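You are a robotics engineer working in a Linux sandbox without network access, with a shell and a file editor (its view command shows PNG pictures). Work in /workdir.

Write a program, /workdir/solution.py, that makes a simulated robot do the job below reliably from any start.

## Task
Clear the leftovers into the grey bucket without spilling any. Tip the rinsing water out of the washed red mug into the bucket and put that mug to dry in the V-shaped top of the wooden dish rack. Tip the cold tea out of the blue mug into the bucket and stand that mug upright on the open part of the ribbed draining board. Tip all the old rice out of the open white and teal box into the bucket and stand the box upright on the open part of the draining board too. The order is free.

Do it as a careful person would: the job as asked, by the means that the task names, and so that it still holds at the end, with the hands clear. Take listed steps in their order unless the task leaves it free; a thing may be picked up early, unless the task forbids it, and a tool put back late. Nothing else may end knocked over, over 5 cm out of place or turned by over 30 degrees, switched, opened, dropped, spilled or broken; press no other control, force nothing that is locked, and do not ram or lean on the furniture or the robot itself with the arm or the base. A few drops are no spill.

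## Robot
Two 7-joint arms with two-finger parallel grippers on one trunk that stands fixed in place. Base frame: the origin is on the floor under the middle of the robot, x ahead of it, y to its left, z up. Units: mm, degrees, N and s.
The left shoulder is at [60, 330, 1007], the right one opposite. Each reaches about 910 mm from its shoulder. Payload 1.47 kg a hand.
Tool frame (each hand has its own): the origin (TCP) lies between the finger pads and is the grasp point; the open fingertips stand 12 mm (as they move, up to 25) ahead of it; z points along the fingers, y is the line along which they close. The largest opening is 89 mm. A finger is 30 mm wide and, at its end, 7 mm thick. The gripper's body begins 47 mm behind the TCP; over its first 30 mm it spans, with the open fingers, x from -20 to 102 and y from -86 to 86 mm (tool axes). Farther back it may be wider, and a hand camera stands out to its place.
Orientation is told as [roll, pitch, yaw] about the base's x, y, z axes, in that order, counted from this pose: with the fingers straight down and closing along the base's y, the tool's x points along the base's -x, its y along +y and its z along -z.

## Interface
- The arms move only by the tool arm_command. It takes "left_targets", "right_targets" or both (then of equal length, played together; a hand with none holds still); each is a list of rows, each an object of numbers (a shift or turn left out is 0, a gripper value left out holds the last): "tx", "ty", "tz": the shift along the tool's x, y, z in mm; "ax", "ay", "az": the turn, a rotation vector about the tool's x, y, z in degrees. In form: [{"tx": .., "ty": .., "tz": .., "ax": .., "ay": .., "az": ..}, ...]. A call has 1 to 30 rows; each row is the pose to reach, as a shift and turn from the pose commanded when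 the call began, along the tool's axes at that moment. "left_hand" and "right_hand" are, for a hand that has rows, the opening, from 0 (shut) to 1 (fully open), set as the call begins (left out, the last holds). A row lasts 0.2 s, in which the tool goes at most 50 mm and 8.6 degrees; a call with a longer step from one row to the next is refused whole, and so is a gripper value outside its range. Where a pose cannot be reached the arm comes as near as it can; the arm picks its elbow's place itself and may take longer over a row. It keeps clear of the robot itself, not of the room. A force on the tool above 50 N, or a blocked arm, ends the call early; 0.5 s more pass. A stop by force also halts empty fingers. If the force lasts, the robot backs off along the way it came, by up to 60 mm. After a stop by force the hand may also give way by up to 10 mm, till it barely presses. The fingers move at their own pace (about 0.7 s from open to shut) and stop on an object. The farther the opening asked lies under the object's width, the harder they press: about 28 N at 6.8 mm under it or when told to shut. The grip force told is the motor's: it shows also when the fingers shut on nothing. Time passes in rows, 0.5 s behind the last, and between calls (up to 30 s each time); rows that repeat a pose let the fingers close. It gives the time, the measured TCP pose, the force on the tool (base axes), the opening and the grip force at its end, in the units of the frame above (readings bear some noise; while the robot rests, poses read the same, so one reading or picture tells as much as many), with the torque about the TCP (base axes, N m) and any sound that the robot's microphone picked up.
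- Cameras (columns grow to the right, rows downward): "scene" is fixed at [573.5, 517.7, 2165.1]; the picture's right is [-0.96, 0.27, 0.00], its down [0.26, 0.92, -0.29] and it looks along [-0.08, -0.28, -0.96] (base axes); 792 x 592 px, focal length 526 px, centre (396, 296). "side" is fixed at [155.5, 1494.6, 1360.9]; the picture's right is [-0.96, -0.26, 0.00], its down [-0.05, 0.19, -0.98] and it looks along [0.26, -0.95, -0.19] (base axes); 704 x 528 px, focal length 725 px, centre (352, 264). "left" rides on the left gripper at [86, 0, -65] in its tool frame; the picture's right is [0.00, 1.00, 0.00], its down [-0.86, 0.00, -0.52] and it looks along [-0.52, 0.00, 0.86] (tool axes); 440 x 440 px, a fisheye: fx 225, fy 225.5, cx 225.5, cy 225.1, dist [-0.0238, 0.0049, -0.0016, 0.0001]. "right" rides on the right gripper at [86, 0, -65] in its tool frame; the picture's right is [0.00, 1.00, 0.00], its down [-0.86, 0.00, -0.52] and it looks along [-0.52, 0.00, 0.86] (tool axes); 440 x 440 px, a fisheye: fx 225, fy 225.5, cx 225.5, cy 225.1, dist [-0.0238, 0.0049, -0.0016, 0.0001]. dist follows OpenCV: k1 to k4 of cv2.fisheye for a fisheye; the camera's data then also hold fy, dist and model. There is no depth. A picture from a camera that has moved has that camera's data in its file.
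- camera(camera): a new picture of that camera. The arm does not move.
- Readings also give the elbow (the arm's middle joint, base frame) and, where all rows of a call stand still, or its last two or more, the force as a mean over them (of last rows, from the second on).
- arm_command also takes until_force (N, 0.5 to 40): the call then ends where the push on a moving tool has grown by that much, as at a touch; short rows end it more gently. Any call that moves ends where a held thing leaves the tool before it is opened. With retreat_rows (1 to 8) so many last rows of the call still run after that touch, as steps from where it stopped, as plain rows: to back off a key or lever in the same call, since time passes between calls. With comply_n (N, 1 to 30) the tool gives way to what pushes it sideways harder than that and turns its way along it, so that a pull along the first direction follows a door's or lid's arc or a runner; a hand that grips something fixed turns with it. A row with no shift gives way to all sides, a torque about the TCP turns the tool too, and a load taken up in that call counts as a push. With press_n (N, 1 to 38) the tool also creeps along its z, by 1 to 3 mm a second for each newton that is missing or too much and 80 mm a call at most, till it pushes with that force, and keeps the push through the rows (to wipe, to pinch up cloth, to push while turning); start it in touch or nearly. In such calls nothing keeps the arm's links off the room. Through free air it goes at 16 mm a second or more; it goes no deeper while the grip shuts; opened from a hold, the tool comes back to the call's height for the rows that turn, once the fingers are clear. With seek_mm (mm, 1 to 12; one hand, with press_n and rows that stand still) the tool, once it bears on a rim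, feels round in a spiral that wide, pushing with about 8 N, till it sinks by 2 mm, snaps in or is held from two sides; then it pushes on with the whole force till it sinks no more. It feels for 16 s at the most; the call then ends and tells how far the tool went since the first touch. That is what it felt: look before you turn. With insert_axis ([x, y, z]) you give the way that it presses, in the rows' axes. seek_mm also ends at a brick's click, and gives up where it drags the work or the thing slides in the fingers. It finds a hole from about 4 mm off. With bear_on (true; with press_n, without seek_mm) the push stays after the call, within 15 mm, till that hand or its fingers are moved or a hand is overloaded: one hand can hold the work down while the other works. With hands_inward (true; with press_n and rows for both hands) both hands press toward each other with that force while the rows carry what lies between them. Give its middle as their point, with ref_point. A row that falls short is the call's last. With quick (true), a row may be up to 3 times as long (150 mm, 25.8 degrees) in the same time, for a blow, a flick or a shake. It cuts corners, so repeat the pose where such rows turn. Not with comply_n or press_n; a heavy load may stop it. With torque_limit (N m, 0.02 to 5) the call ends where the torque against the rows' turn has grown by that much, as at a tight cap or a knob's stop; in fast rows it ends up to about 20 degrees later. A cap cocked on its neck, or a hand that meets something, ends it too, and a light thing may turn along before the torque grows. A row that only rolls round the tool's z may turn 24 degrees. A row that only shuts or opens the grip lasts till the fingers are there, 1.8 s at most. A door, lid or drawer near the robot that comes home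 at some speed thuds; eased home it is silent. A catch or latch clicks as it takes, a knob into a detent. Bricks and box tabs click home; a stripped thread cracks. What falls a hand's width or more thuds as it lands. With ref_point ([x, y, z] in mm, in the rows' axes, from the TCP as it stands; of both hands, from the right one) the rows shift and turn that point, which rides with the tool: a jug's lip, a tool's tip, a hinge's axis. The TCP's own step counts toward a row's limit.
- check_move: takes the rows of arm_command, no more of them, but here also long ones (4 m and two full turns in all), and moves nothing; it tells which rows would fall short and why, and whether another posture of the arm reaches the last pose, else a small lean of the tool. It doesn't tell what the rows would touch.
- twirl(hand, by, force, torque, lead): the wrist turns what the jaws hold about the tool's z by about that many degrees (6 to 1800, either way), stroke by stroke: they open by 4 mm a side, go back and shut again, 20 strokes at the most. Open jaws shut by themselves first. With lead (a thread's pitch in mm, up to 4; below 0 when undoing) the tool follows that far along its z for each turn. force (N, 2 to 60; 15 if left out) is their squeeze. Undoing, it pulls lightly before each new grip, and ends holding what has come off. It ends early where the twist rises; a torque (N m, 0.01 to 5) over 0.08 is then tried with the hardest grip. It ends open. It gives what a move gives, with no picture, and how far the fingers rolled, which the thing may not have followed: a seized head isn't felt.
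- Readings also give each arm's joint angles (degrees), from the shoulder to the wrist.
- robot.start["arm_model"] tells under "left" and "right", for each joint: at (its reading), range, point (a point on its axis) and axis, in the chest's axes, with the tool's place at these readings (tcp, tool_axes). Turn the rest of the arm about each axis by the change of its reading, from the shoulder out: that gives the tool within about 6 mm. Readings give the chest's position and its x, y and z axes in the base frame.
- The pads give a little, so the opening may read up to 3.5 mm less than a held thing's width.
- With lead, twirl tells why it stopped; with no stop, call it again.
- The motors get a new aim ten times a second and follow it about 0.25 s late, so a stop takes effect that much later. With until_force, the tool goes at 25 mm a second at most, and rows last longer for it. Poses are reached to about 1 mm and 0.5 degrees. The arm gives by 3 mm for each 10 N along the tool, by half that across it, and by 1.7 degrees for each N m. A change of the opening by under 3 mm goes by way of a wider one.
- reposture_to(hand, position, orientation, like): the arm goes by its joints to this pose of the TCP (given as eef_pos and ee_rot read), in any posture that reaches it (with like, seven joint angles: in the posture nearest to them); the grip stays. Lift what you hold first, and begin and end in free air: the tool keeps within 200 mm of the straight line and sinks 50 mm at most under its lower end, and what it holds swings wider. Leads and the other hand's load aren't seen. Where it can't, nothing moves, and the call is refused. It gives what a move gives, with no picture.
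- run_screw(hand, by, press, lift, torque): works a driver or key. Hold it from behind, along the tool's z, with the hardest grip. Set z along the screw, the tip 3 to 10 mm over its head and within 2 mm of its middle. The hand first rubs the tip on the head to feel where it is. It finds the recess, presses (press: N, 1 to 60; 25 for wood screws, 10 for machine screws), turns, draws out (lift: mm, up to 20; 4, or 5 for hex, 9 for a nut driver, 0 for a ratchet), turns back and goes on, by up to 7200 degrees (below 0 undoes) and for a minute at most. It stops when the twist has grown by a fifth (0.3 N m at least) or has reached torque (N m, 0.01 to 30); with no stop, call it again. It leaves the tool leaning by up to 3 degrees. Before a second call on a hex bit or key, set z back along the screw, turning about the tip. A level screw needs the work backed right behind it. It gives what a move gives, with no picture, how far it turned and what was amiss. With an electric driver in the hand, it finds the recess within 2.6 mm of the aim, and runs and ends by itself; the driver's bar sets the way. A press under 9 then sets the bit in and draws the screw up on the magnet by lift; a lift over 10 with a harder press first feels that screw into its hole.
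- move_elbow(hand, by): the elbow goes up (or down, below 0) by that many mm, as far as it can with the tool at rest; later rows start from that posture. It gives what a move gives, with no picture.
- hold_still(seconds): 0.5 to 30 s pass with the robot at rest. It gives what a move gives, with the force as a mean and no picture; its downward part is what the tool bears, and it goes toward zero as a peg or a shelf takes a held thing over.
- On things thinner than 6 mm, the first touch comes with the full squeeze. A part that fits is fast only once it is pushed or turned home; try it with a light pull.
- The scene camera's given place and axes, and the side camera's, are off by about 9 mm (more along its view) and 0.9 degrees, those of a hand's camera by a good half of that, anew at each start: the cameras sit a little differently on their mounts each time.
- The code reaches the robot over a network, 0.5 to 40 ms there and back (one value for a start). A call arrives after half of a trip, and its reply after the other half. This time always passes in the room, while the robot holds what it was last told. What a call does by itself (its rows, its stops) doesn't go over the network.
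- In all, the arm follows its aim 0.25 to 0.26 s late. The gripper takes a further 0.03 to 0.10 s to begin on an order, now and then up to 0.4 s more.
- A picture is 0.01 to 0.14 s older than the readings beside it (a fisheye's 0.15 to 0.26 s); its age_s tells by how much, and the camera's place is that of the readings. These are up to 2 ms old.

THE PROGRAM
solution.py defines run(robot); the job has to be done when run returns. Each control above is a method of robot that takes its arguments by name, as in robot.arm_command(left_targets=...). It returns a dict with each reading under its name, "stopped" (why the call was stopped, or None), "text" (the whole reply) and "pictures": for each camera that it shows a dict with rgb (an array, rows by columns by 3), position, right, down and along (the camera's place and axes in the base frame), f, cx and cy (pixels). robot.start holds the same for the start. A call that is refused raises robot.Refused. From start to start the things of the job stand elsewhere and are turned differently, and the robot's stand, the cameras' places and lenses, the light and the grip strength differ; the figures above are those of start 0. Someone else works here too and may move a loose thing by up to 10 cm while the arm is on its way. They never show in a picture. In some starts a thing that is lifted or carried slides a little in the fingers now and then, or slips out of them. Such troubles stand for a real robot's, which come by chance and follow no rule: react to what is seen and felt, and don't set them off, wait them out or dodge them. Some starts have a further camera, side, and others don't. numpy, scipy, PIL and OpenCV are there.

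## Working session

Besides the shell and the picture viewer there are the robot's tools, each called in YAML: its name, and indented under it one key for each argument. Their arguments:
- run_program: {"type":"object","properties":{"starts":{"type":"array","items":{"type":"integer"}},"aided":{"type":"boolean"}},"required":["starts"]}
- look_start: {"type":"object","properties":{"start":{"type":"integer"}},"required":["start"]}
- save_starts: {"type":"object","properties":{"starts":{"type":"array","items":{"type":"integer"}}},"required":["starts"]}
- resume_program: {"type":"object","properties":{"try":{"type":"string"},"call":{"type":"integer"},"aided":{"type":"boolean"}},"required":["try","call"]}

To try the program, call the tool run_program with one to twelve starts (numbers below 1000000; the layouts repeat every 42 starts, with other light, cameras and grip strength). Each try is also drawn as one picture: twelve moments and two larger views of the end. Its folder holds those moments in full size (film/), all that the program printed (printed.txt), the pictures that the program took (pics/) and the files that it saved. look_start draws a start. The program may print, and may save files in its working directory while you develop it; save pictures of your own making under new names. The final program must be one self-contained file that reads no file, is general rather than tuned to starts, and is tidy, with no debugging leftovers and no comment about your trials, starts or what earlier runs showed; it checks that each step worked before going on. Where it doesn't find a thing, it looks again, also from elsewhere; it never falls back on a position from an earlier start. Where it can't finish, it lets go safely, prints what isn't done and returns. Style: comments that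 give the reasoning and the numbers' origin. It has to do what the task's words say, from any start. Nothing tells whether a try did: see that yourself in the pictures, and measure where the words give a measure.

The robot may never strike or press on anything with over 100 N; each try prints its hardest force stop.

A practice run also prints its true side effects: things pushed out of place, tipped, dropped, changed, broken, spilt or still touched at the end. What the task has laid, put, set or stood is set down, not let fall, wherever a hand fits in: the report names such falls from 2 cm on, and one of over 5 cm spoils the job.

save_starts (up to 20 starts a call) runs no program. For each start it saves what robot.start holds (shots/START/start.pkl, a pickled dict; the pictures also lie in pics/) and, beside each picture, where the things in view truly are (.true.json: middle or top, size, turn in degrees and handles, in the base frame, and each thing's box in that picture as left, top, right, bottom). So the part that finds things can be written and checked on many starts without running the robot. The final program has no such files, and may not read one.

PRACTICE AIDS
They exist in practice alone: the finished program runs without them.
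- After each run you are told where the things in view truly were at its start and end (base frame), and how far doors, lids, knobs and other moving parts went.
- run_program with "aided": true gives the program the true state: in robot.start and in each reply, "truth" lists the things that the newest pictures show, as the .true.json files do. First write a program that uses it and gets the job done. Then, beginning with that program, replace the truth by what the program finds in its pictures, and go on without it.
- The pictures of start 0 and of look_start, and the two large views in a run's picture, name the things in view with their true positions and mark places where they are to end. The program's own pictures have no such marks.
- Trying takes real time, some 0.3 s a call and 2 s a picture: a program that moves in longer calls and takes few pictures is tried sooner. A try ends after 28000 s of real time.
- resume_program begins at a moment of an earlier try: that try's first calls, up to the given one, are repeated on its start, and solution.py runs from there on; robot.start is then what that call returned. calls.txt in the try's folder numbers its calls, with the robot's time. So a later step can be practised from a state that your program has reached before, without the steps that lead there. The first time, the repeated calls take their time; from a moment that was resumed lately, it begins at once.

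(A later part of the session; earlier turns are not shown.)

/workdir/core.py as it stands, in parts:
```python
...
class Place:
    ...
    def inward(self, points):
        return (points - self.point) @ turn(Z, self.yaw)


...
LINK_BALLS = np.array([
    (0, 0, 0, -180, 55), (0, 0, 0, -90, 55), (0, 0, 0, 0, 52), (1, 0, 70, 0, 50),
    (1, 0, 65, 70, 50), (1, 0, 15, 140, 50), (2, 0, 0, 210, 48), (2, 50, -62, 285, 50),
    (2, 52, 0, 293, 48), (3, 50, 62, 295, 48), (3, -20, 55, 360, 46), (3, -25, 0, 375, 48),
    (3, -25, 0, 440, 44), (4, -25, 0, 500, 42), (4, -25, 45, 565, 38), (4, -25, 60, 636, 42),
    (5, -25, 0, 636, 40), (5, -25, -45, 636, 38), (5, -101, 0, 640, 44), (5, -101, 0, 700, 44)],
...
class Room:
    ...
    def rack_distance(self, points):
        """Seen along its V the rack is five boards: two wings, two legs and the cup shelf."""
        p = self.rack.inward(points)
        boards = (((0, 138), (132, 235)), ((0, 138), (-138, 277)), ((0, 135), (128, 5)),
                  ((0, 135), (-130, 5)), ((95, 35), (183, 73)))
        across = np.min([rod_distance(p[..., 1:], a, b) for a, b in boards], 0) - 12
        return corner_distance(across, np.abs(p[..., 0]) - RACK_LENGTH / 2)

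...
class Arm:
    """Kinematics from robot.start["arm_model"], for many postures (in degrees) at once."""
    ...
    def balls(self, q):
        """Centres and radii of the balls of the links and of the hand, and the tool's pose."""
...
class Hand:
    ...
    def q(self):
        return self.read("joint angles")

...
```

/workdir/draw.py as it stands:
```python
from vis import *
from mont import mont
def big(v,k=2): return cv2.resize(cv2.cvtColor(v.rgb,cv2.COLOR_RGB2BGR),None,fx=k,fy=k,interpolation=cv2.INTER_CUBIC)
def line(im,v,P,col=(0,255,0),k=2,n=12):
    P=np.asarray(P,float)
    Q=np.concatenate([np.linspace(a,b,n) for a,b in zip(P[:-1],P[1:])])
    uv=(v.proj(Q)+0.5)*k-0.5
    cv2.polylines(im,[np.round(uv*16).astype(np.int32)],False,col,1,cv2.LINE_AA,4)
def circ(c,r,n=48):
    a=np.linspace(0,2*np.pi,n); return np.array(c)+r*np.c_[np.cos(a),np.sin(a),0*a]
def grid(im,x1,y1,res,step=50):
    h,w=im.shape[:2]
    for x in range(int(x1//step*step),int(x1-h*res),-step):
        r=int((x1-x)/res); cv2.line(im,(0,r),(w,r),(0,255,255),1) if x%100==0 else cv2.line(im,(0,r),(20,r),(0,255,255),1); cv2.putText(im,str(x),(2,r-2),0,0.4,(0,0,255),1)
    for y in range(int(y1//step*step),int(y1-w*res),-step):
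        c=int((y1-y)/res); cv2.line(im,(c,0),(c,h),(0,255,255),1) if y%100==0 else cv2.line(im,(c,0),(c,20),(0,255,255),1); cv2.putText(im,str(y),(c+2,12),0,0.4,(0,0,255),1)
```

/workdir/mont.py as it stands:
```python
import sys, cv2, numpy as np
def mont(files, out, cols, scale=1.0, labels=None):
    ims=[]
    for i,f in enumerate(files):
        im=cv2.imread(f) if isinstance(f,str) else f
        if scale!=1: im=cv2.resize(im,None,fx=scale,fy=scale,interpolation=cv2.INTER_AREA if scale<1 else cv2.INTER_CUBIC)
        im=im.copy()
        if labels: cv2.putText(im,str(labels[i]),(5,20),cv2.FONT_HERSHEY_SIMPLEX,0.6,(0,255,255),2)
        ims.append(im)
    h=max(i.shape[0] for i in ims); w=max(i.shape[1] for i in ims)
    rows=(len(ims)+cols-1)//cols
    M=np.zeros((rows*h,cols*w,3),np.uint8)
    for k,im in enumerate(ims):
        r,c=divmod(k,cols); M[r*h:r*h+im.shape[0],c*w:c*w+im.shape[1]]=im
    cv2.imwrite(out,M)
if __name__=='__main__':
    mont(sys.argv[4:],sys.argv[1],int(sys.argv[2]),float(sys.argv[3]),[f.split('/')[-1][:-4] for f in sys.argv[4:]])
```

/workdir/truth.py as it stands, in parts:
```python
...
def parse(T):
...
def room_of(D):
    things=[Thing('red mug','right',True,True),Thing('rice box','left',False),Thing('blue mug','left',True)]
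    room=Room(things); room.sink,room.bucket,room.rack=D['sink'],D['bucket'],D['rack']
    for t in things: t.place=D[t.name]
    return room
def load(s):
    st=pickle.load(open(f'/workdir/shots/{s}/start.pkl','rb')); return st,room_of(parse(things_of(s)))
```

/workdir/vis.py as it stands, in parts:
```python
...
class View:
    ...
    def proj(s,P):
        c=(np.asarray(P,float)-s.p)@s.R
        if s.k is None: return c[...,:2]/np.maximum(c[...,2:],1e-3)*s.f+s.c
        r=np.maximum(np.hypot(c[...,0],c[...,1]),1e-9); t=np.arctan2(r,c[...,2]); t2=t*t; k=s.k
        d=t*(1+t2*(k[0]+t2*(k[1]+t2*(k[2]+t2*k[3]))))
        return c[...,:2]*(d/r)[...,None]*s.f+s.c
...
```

View /workdir/runs/007_start19/film.png

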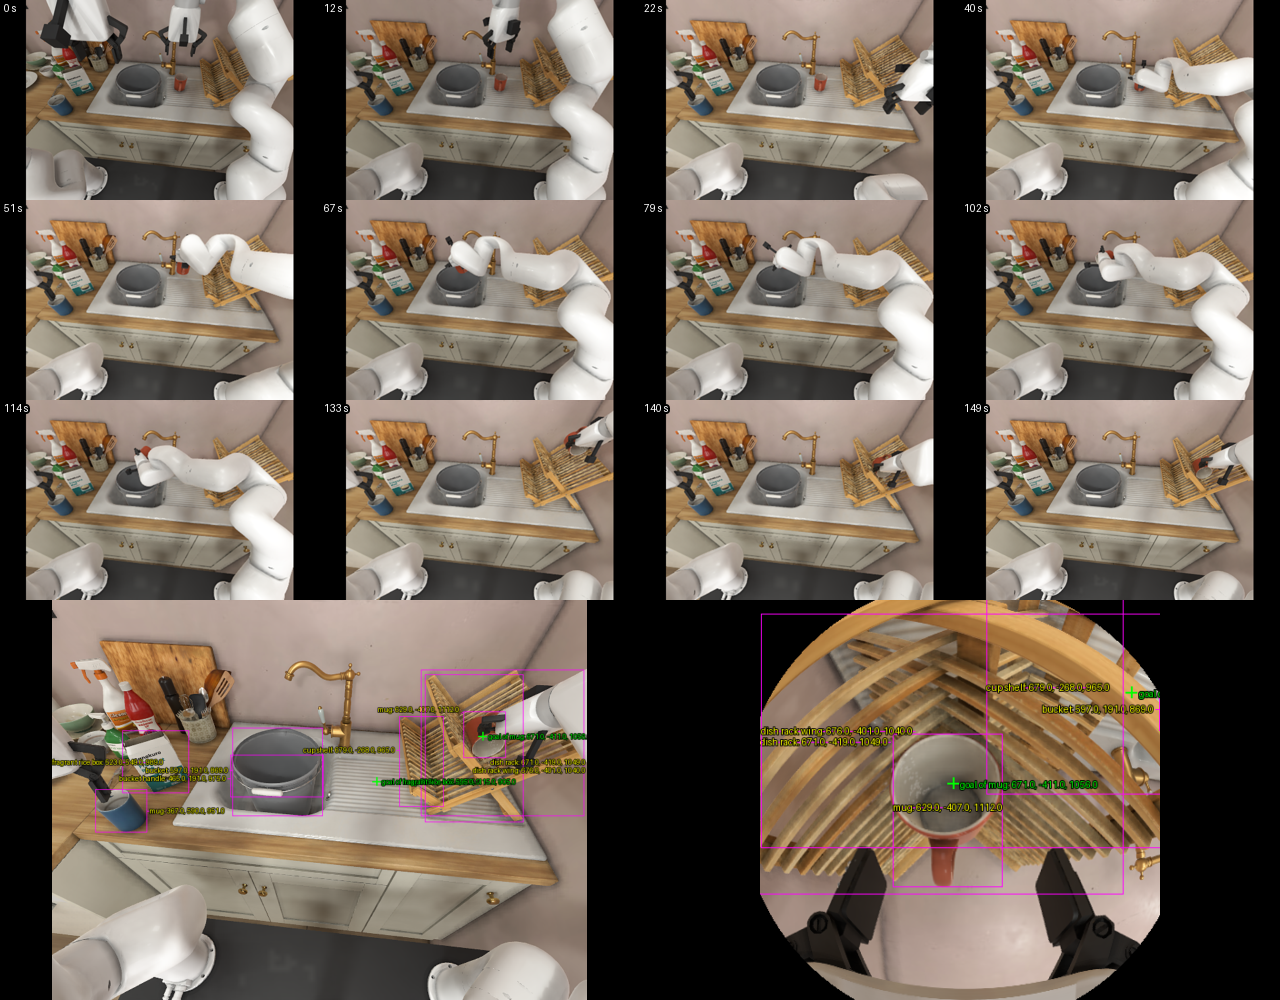

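```bash
cd /workdir; python3 mont.py v/a.png 4 1 runs/007_start19/pics/0{20,22,26,37,41,45,49,53,58,62}_right.png
```

```text
(no output)
```

View /workdir/v/a.png

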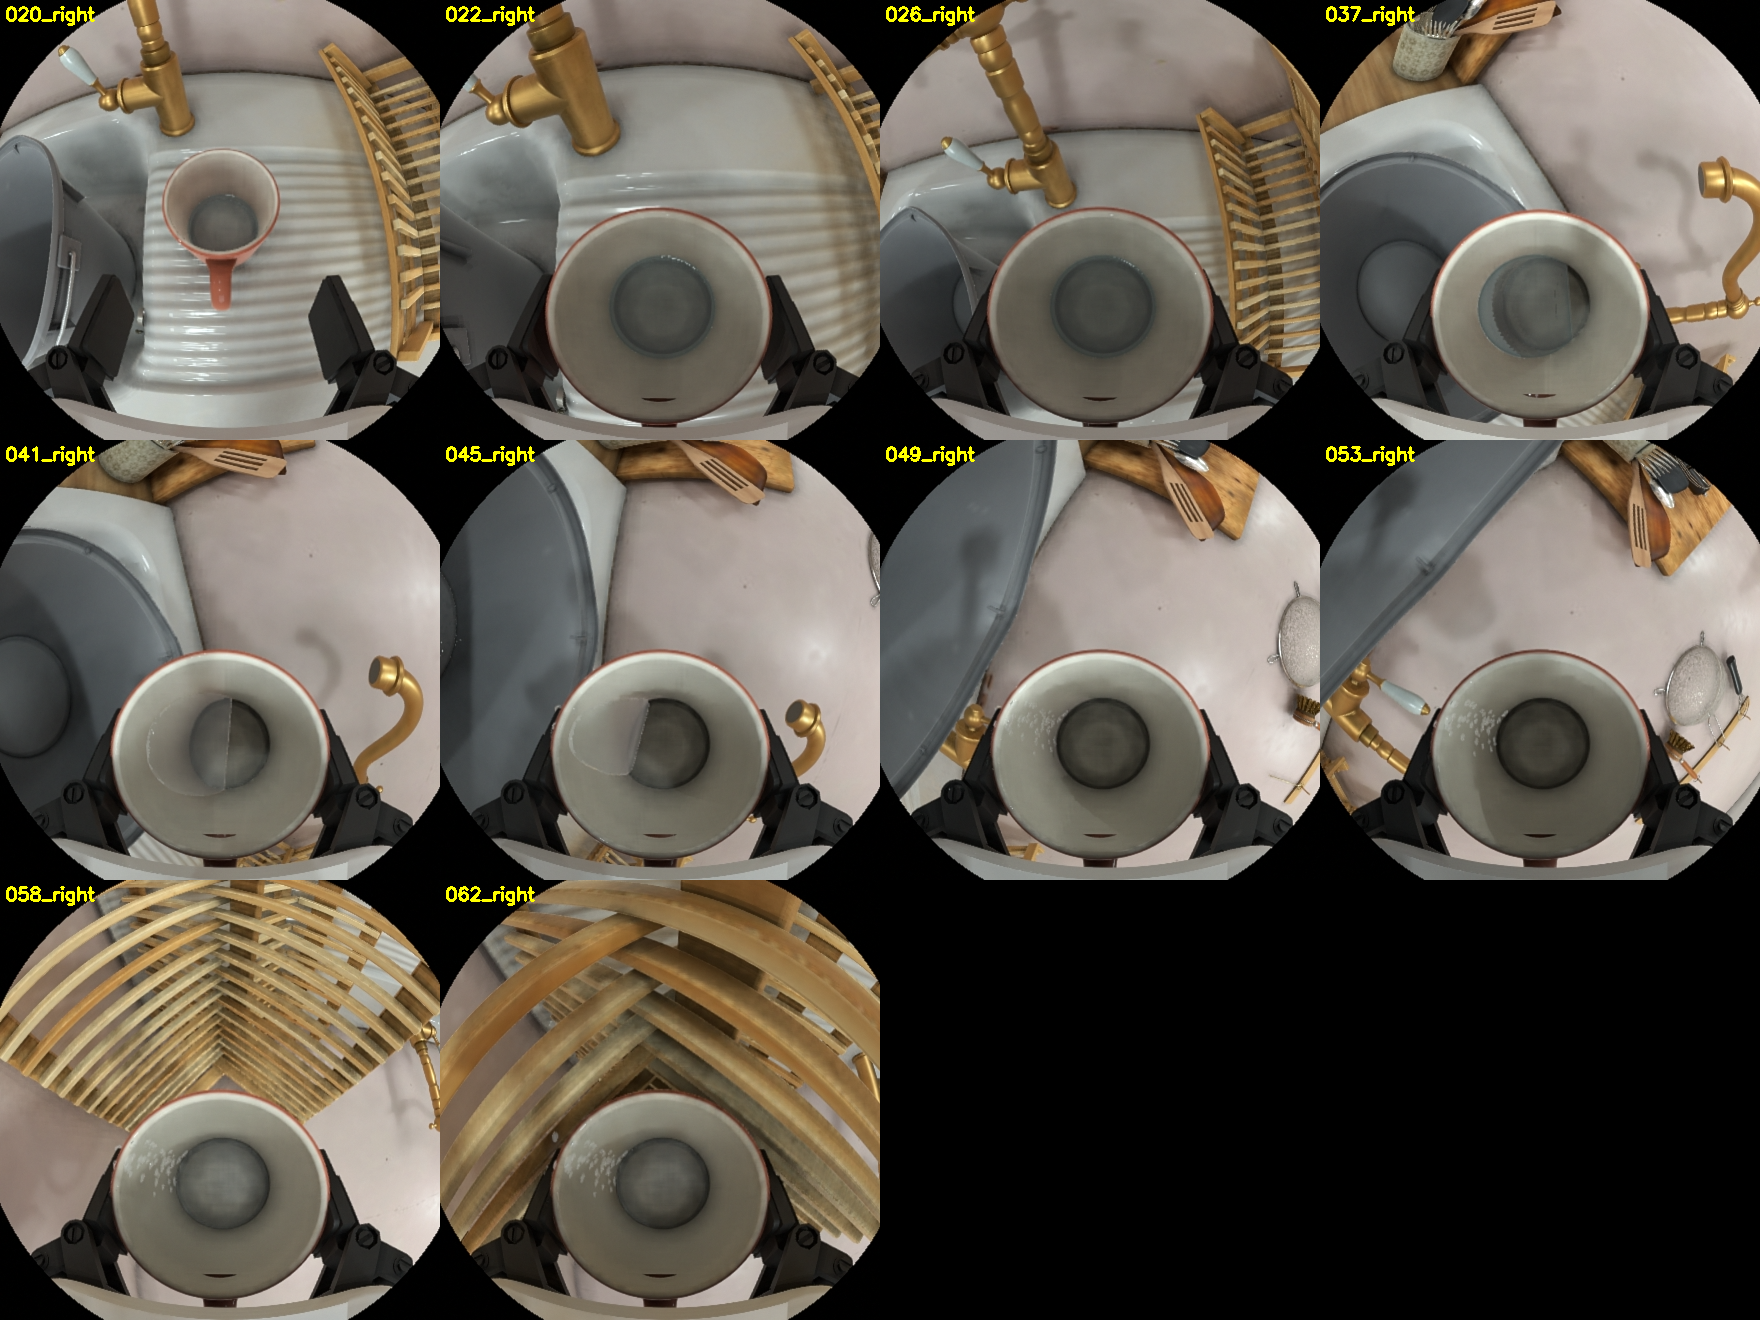

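```bash
cd /workdir; cat > t2.py <<'E'
import pickle, numpy as np
from core import *
from truth import *
np.set_printoptions(precision=1,suppress=True,linewidth=200)
log=pickle.load(open('runs/007_start19/log.pkl','rb'))
st=log[0][2]; room=room_of(parse(st['truth'])); print(room.sink,room.rack)
arm=Arm(st,'right')
print(arm.low,arm.high)
for i in (43,45,46,51,52):
    o=log[i][2]; q=np.array(o['right_joint angles'])
    c,r,tcp,tool=arm.balls(q[None]); 
    print(i,q,o['right_elbow'],o['right_eef_pos'],o['right_force'])
    p=room.sink.inward(c[0]); print(' wall gap',(p[:,1]+1045-r)[:20]); print(' rack',(room.rack_distance(c[0])-r)[:20])
print(c[0][:20])
print(log[52][2]['text'])
E
python3 t2.py; python3 mont.py v/a.png 2 1.2 runs/007_start19/pics/0{54,63}_side.png runs/007_start19/film/1[01]*.png
```

```text
Place(x=352.0, y=460.0, yaw=0.0, z=904.0) Place(x=671.0, y=-411.0, yaw=-1.7, z=904.0)
[-175. -116. -175.   -3. -175.  -95. -175.] [175. 118. 175. 181. 175. 178. 175.]
43 [  55.7  -25.6  -50.4  105.   -27.6   50.3 -167.8] [37.2, -431.6, 1286.1] [600.9, -403.7, 1237.1] [0.1, 0.3, -3.3]
 wall gap [199.8 199.8 202.8 244.2 216.4 163.3 131.8  47.2 104.3 161.6 142.2  89.2 101.7 111.6 168.3 188.4 131.4  89.2 141.5 140.3]
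 rack [362.6 353.1 355.3 417.6 428.3 405.2 416.4 372.4 397.3 424.2 383.5 342.4 295.3 254.9 242.3 203.  191.5 176.6 220.9 182.5]
45 [  53.1  -27.3  -54.1  122.4  -34.    34.6 -163.4] [28.5, -440.5, 1279.8] [599.4, -404.4, 1130.2] [0.3, -0.2, -2.6]
 wall gap [199.8 199.8 202.8 246.8 218.1 162.5 129.8  39.3  95.7 152.6 132.7  80.   92.9 103.2 159.4 179.6 123.8  82.4 140.  138.9]
 rack [362.6 353.1 355.3 416.  428.9 409.1 422.2 385.5 403.5 423.1 358.9 319.9 264.6 214.2 190.  125.2 116.6  93.3 137.8 104.3]
46 [  52.9  -26.2  -55.8  125.7  -34.9   30.2 -162.6] [31.3, -442.4, 1282.6] [600.3, -404.1, 1104.8] [-0.4, 1.2, -3.0]
 wall gap [199.8 199.8 202.8 247.  219.4 164.5 132.8  41.9  98.6 155.6 135.3  82.3  94.6 104.2 159.6 179.  123.3  82.1 140.6 139.6]
 rack [362.6 353.1 355.3 415.9 428.2 407.8 421.1 385.5 401.7 419.5 350.7 312.6 256.7 205.5 179.  109.  101.3  78.  120.5  86.9]
51 [  52.3  -26.2  -55.2  125.7  -35.2   30.3 -161.9] [31.3, -438.4, 1284.5] [599.7, -405.5, 1107.8] [-0.4, 0.0, 1.8]
 wall gap [199.8 199.8 202.8 247.6 220.1 165.1 133.4  42.6  99.4 156.5 136.2  83.1  95.2 104.7 160.  179.2 123.6  82.5 141.3 139.9]
 rack [362.6 353.1 355.3 415.5 428.1 408.2 421.9 386.7 403.  420.9 352.3 314.2 258.2 207.  180.3 110.1 102.8  79.8 122.1  88.2]
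52 [  42.4  -35.5  -39.9  125.9  -34.3   43.  -162.9] [-19.5, -448.3, 1269.6] [547.5, -392.9, 1163.7] [-0.1, -0.1, -0.9]
 wall gap [199.8 199.8 202.8 256.5 225.4 161.1 124.6  33.6  89.4 145.8 129.1  77.6  93.7 107.  166.1 189.6 134.2  93.3 152.6 151.4]
 rack [362.6 353.1 355.3 408.  432.  427.9 451.5 424.3 446.7 469.  410.2 370.  316.2 267.3 243.4 176.6 171.9 151.5 182.  140.2]
[[  59.9 -330.2  827.1]
 [  59.9 -330.2  917.1]
 [  59.9 -330.2 1007.1]
 [  12.7 -278.5 1007.1]
 [ -13.9 -309.6 1064.1]
 [ -10.2 -373.9 1121.1]
 [ -30.2 -412.4 1178.1]
 [  -9.5 -501.4 1238.3]
 [ -19.3 -447.6 1268.8]
 [ -24.6 -391.2 1294.3]
 [  52.1 -409.9 1348.6]
 [  74.8 -459.4 1330.9]
 [ 138.2 -447.3 1323.3]
 [ 196.8 -436.  1316.3]
 [ 250.8 -380.9 1299.3]
 [ 316.9 -353.4 1287.8]
 [ 329.3 -410.8 1300.2]
 [ 338.6 -453.7 1309.6]
 [ 386.5 -388.4 1345.1]
 [ 426.4 -389.6 1300.3]]
time_s: 149.2
left_eef_pos: [201.6, 428.8, 1183.0]
left_ee_rot: [0.0, -20.1, -145.2]
left_force: [-0.6, 0.3, 0.0]
left_torque: [-0.01, 0.04, 0.02]
left_grip_width: 88.6
left_grip_force: 0.1
left_joint angles: [-33.7, -34.9, -0.7, 109.9, -0.2, 125.1, 0.5]
left_elbow: [-44.4, 260.9, 1277.3]
right_eef_pos: [547.5, -392.9, 1163.7]
right_ee_rot: [-1.2, -41.7, 0.1]
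right_force: [-0.1, -0.1, -0.9]
right_torque: [-0.03, 0.03, -0.04]
right_grip_width: 83.8
right_grip_force: 0.0
right_joint angles: [42.4, -35.5, -39.9, 125.9, -34.3, 43.0, -162.9]
right_elbow: [-19.5, -448.3, 1269.6]
right joints allow a turn about the tool's z of: [360.0, -30.0]
the right forearm leant on something, up to 63 N
chest position: [-0.0, -0.2, 1007.1]
chest axes: [[1.0, 0.0, 0.0], [0.0, 1.0, -0.0001], [0.0, 0.0001, 1.0]]
head pan, tilt: [6.4, 49.1]
hardest press of base, trunk or arm so far: 62 N
stops so far: 1
stopped in row 9 (right hand): the arm was blocked (forearm on something outside); the commanded pose is now the measured one
```

View /workdir/v/a.png

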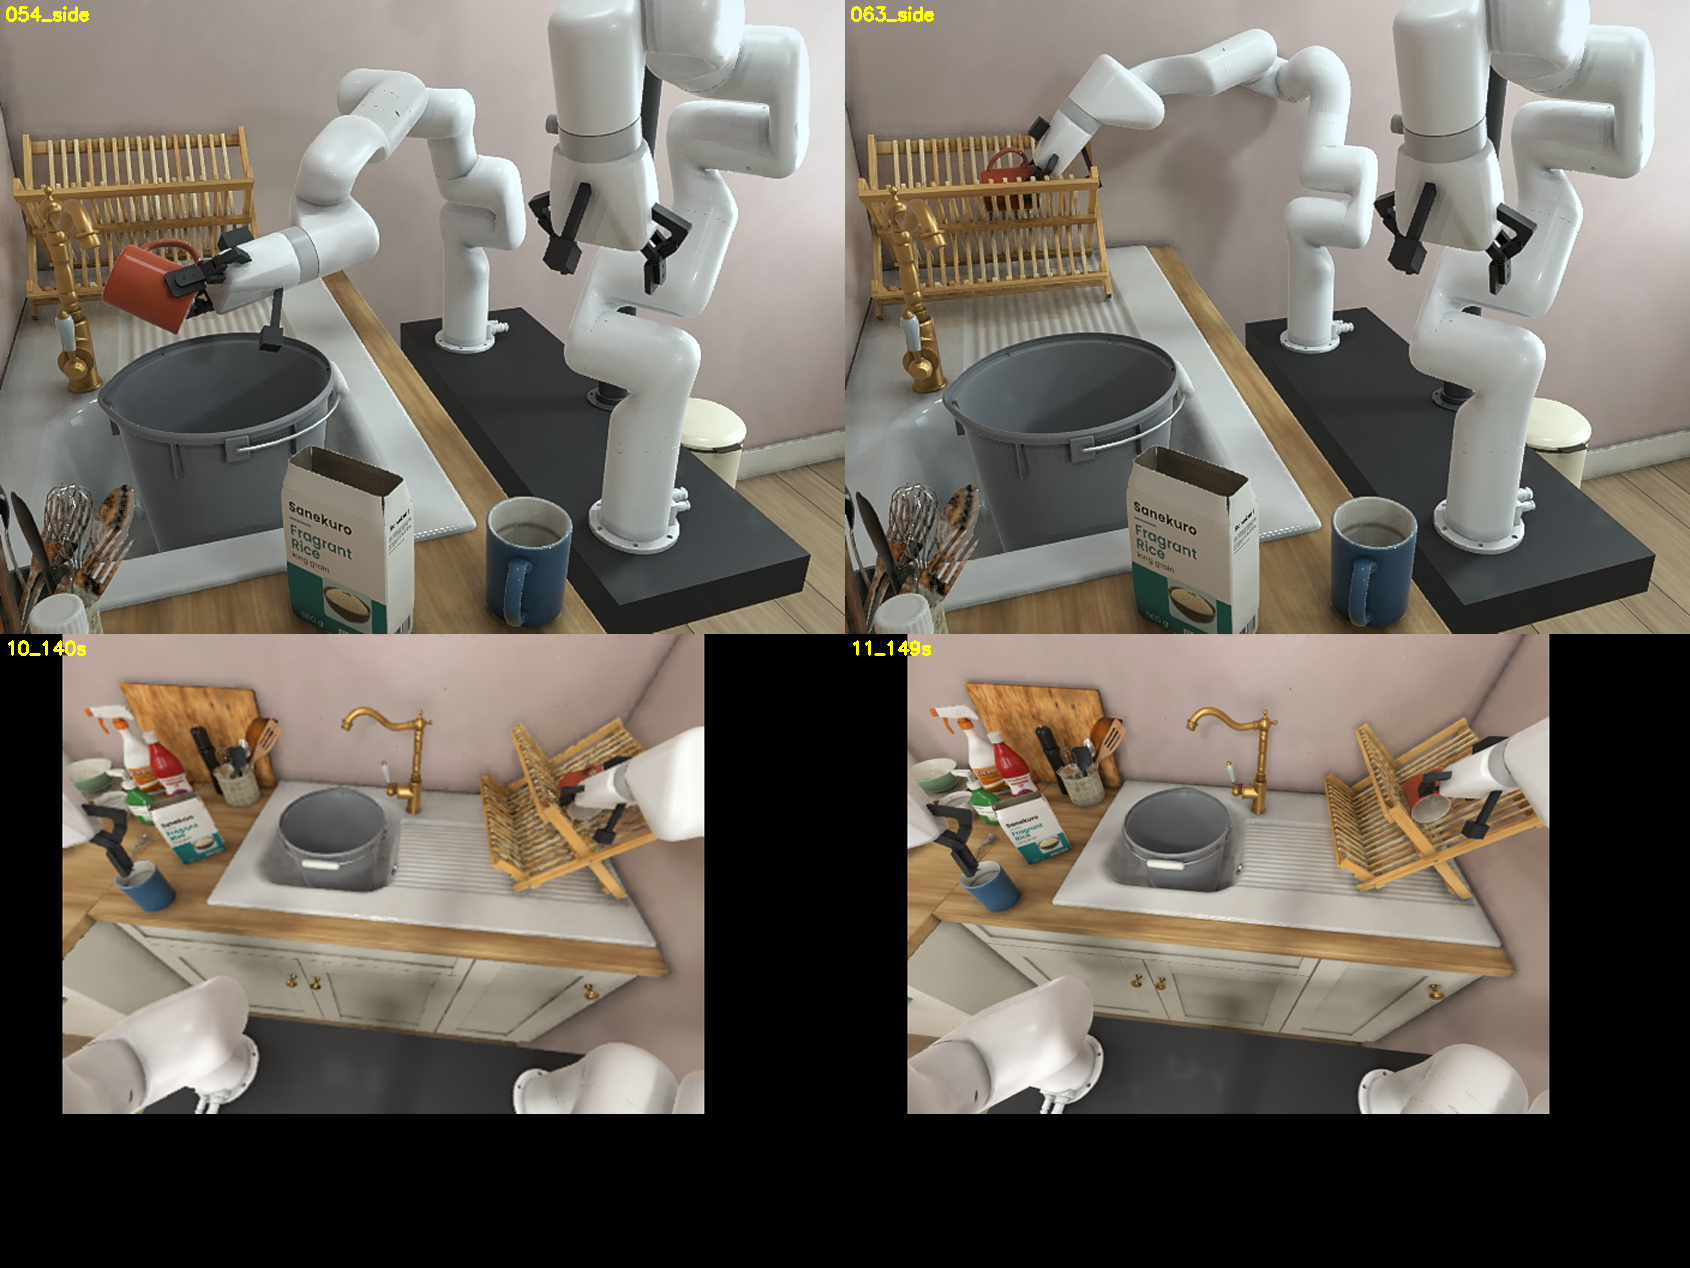

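```bash
cd /workdir; cat > t2.py <<'E'
import pickle, numpy as np
from core import *
from truth import *
from draw import *
np.set_printoptions(precision=1,suppress=True,linewidth=200)
log=pickle.load(open('runs/007_start19/log.pkl','rb'))
st=log[0][2]; room=room_of(parse(st['truth'])); 
arm=Arm(st,'right')
ims=[]
for i in (41,48):
    o=log[i][2]; v=View(o['pictures']['side']); im=big(v,2)
    q=np.array(log[i-2][2]['right_joint angles'])
    c,r,tcp,tool=arm.balls(q[None])
    for cc,rr in zip(c[0],r):
        uv=v.proj(cc); d=(cc-v.p)@v.R[:,2]
        cv2.circle(im,tuple(np.round(uv*2).astype(int).tolist()),int(rr/d*v.f[0]*2),(0,255,0),1)
    y=460-1045
    line(im,v,[(-500,y,0),(300,y,0)],(0,0,255)); line(im,v,[(300,y,904),(900,y,904),(900,y,1500)],(0,0,255))
    ims.append(im)
mont(ims[1:],'v/a.png',1)
print([ (t['name'],t.get('centre',t.get('top')),t.get('size')) for t in st['truth']])
E
python3 t2.py
```

```text
[('mug', [612.0, -79.0, 952.0], [116.0, 78.0, 95.0]), ('bucket', [597.0, 191.0, 869.0], [280.0, 276.0, 265.0]), ('dish rack', [671.0, -411.0, 1056.0], [200.0, 340.0]), ('mug', [367.0, 590.0, 951.0], [116.0, 78.0, 95.0]), ('draining board', [595.0, -115.0, 905.0], [200.0, 250.0]), ('fragrant rice box', [523.0, 549.0, 989.0], [115.0, 48.0, 170.0]), ('tap spout', [764.0, 40.0, 1160.0], None), ('bucket handle', [465.0, 191.0, 975.0], None), ('tap lever', [781.0, 59.0, 1010.0], None), ('tap heat collar', [781.0, 28.0, 975.0], None), ('cup shelf', [679.0, -268.0, 965.0], None)]
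```

View /workdir/v/a.png

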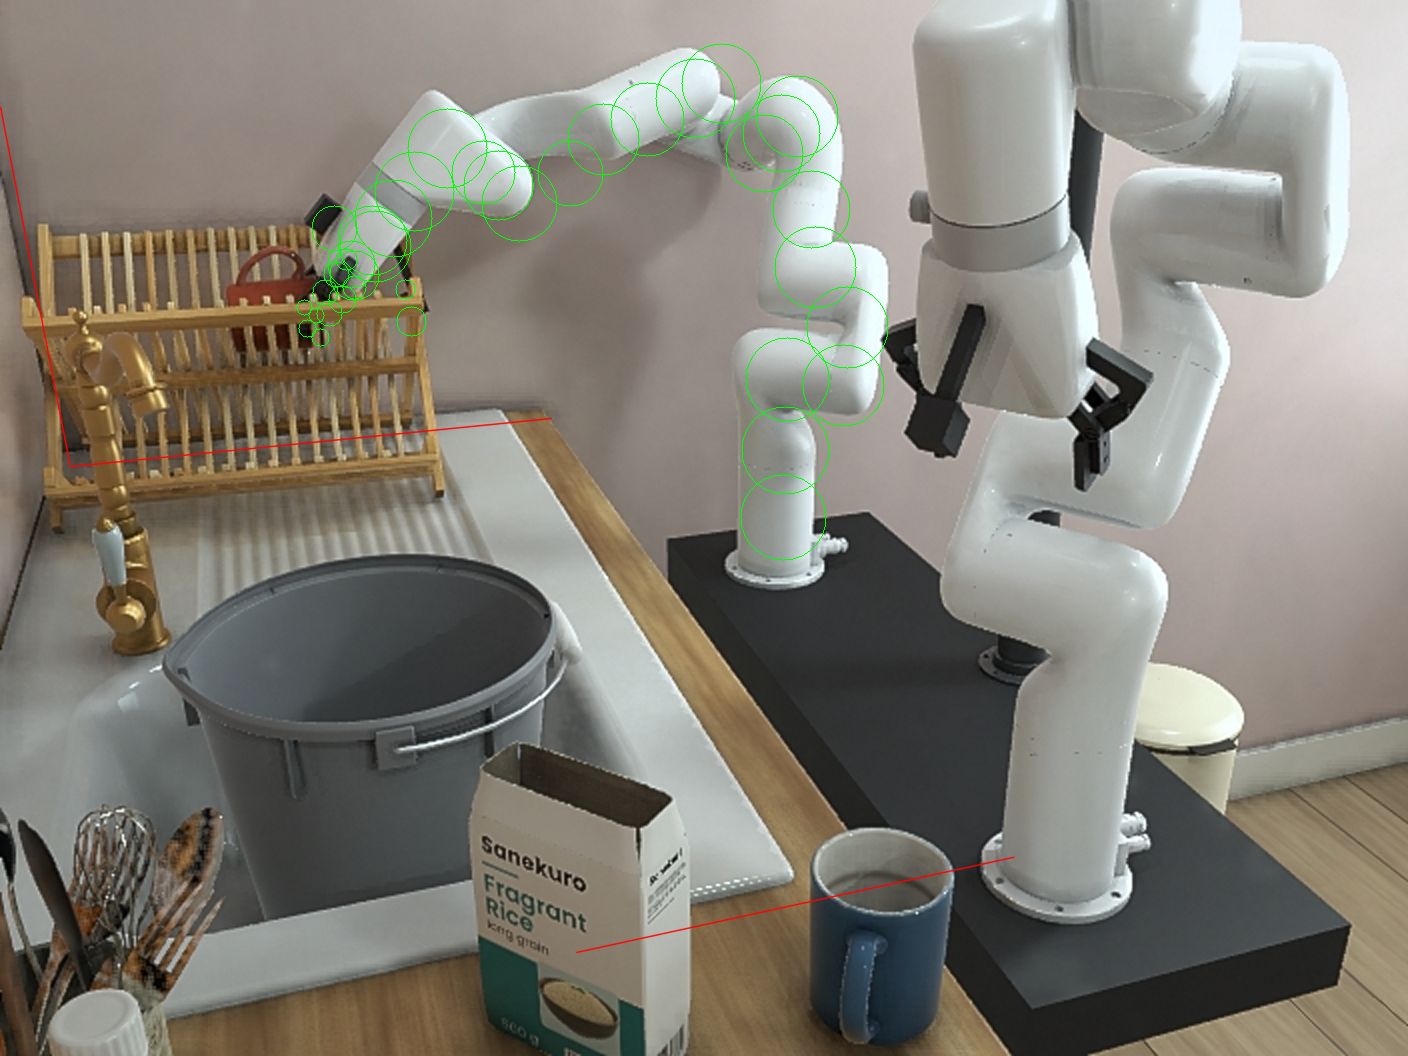

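```bash
cd /workdir; cat > t2.py <<'E'
import pickle, numpy as np, core
from core import *
from truth import *
from draw import *
np.set_printoptions(precision=1,suppress=True,linewidth=200)
core.LINK_BALLS[:]=core.LINK_BALLS
B=core.LINK_BALLS
B[B[:,0]>=2,2]*=-1
COL=[(255,255,255),(255,0,0),(0,255,0),(0,0,255),(255,0,255),(0,200,255)]
def draw(st,o,pic,k=2):
    v=View(pic); im=big(v,k)
    for side in ('left','right'):
        arm=Arm(st,side); q=np.array(o[side+'_joint angles'])
        c,r,tcp,tool=arm.balls(q[None])
        for j,(cc,rr) in enumerate(zip(c[0],r)):
            uv=v.proj(cc); d=(cc-v.p)@v.R[:,2]
            if d>100: cv2.circle(im,tuple(np.round(uv*k).astype(int).tolist()),int(rr/d*v.f[0]*k),COL[int(B[j,0])] if j<len(B) else (0,255,255),1)
    return im
if __name__=='__main__':
    log=pickle.load(open('runs/007_start19/log.pkl','rb')); st=log[0][2]
    ims=[draw(st,log[i-2][2],log[i][2]['pictures']['side'])[:800] for i in (41,48)]
    mont(ims,'v/a.png',1)
E
python3 t2.py
```

```text
(no output)
```

View /workdir/v/a.png

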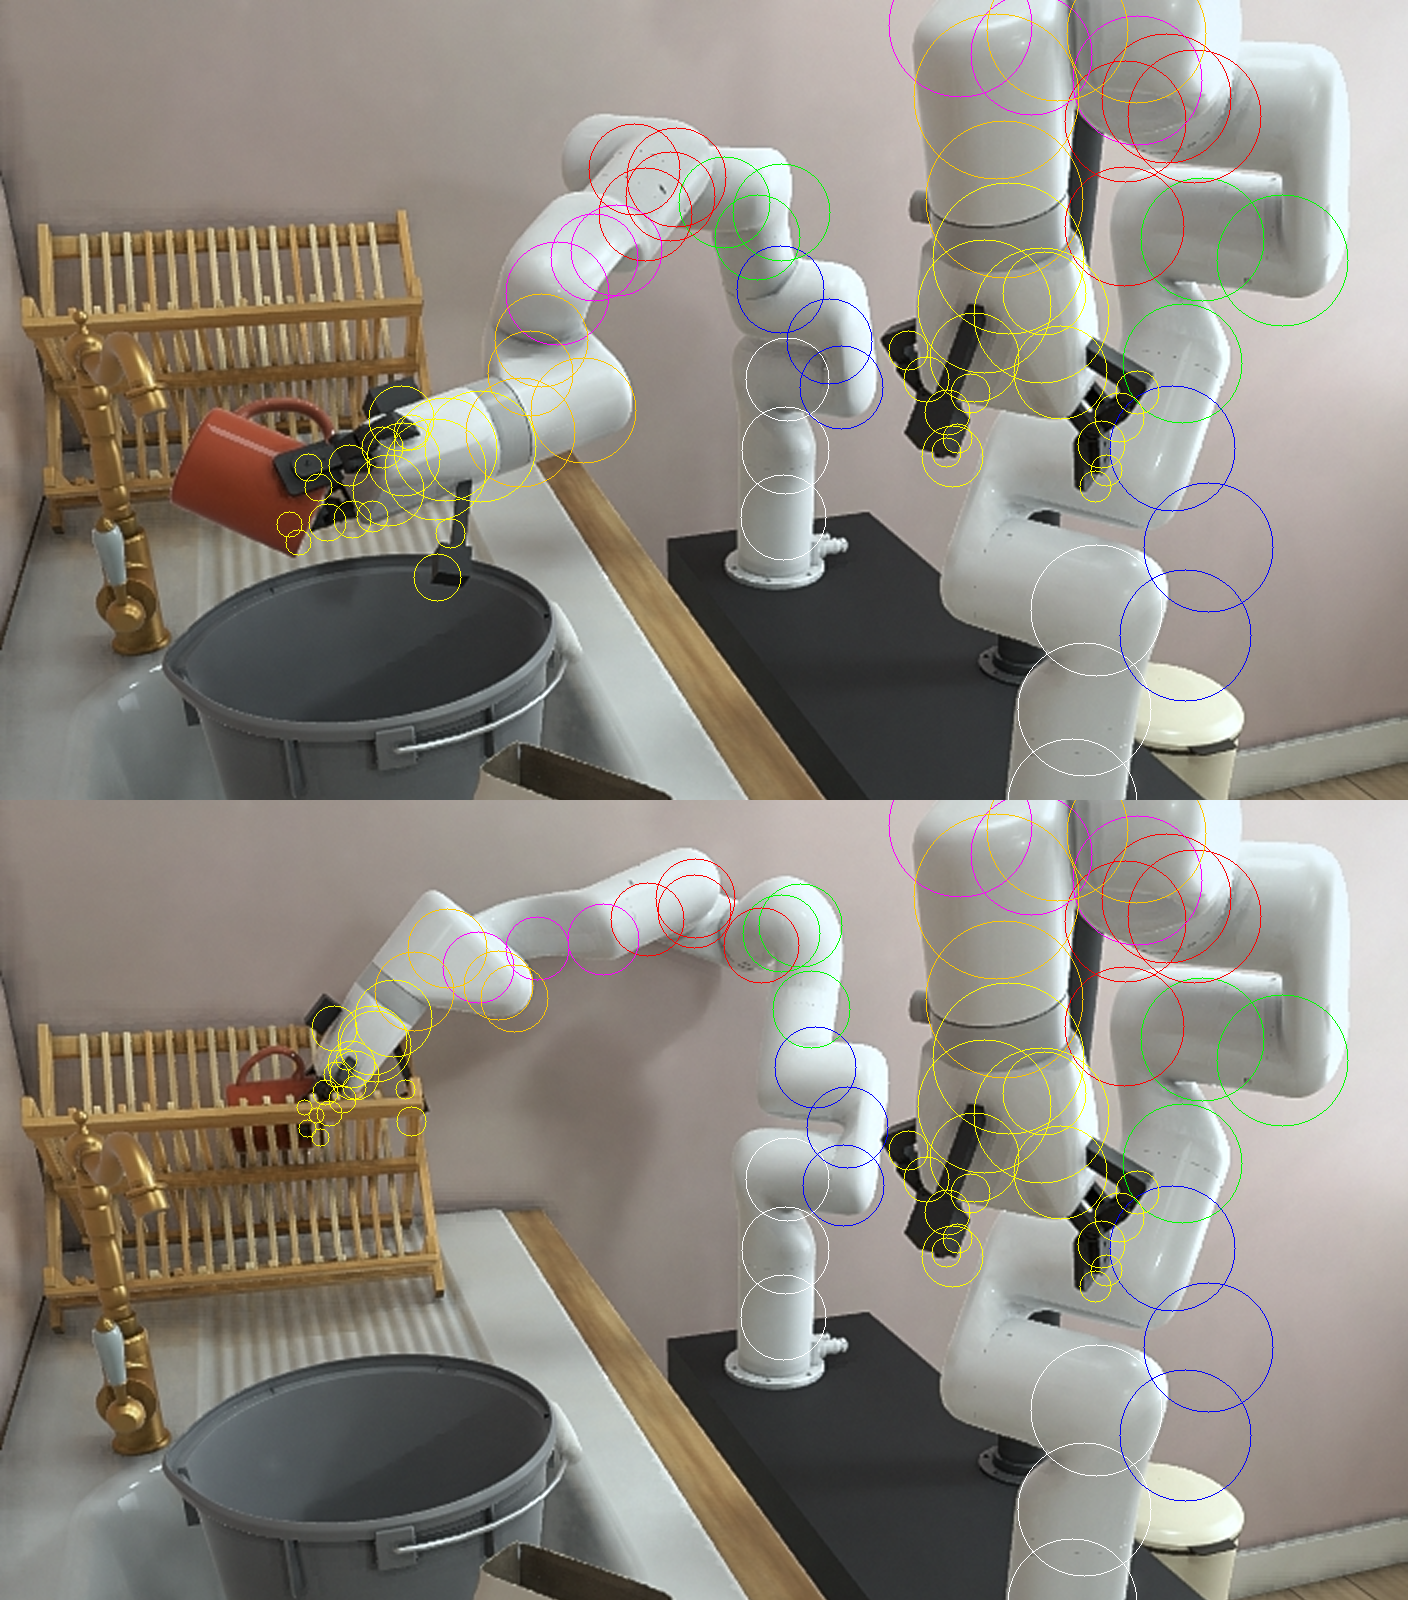

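```bash
cd /workdir; cat > t2.py <<'E'
import pickle, numpy as np, core,sys
from core import *
from truth import *
from draw import *
np.set_printoptions(precision=1,suppress=True,linewidth=200)
B=np.array([(0,0,0,-180,50),(0,0,0,-90,50),(0,0,0,0,52),(0,0,55,0,50),
(1,0,100,0,46),(1,0,100,60,44),(1,0,100,125,44),(1,0,50,125,46),(1,0,0,130,48),
(2,0,0,200,46),(2,25,0,250,44),(2,52,0,293,46),(2,52,-45,293,44),
(3,52,-92,293,42),(3,14,-92,335,42),(3,-25,-90,375,42),(3,-25,-45,375,42),(3,-25,0,375,44),(3,-25,0,440,42),
(4,-25,0,500,42),(4,-25,-45,560,38),(4,-25,-62,636,40),
(5,-25,0,636,42),(5,-60,0,636,44),(5,-101,0,640,46),(5,-101,0,700,44)],float)
COL=[(255,255,255),(255,0,0),(0,255,0),(0,0,255),(255,0,255),(0,200,255)]
def draw(st,o,pic,k=2,m=None):
    v=View(pic,m); im=big(v,k)
    for side in ('left','right'):
        core.LINK_BALLS=B*(1,1,1 if side=='right' else -1,1,1)
        arm=Arm(st,side); q=np.array(o[side+'_joint angles'])
        c,r,tcp,tool=arm.balls(q[None])
        for j,(cc,rr) in enumerate(zip(c[0],r)):
            uv=v.proj(cc); d=(cc-v.p)@v.R[:,2]
            if d>100: cv2.circle(im,tuple(np.round(uv*k).astype(int).tolist()),int(rr/d*v.f[0]*k),COL[int(B[j,0])] if j<len(B) else (0,255,255),1)
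    return im
if __name__=='__main__':
    log=pickle.load(open('runs/007_start19/log.pkl','rb')); st=log[0][2]
    ims=[draw(st,log[i-2][2],log[i][2]['pictures']['side'],m=np.array([0,0,0,-0.55,0.3,0]))[:800,300:] for i in (41,48)]
    for s in (0,10):
        st,_=load(s); ims.append(draw(st,st,st['pictures']['side'])[:800,300:])
    mont(ims,'v/a.png',2,0.85)
E
python3 t2.py
```

```text
(no output)
```

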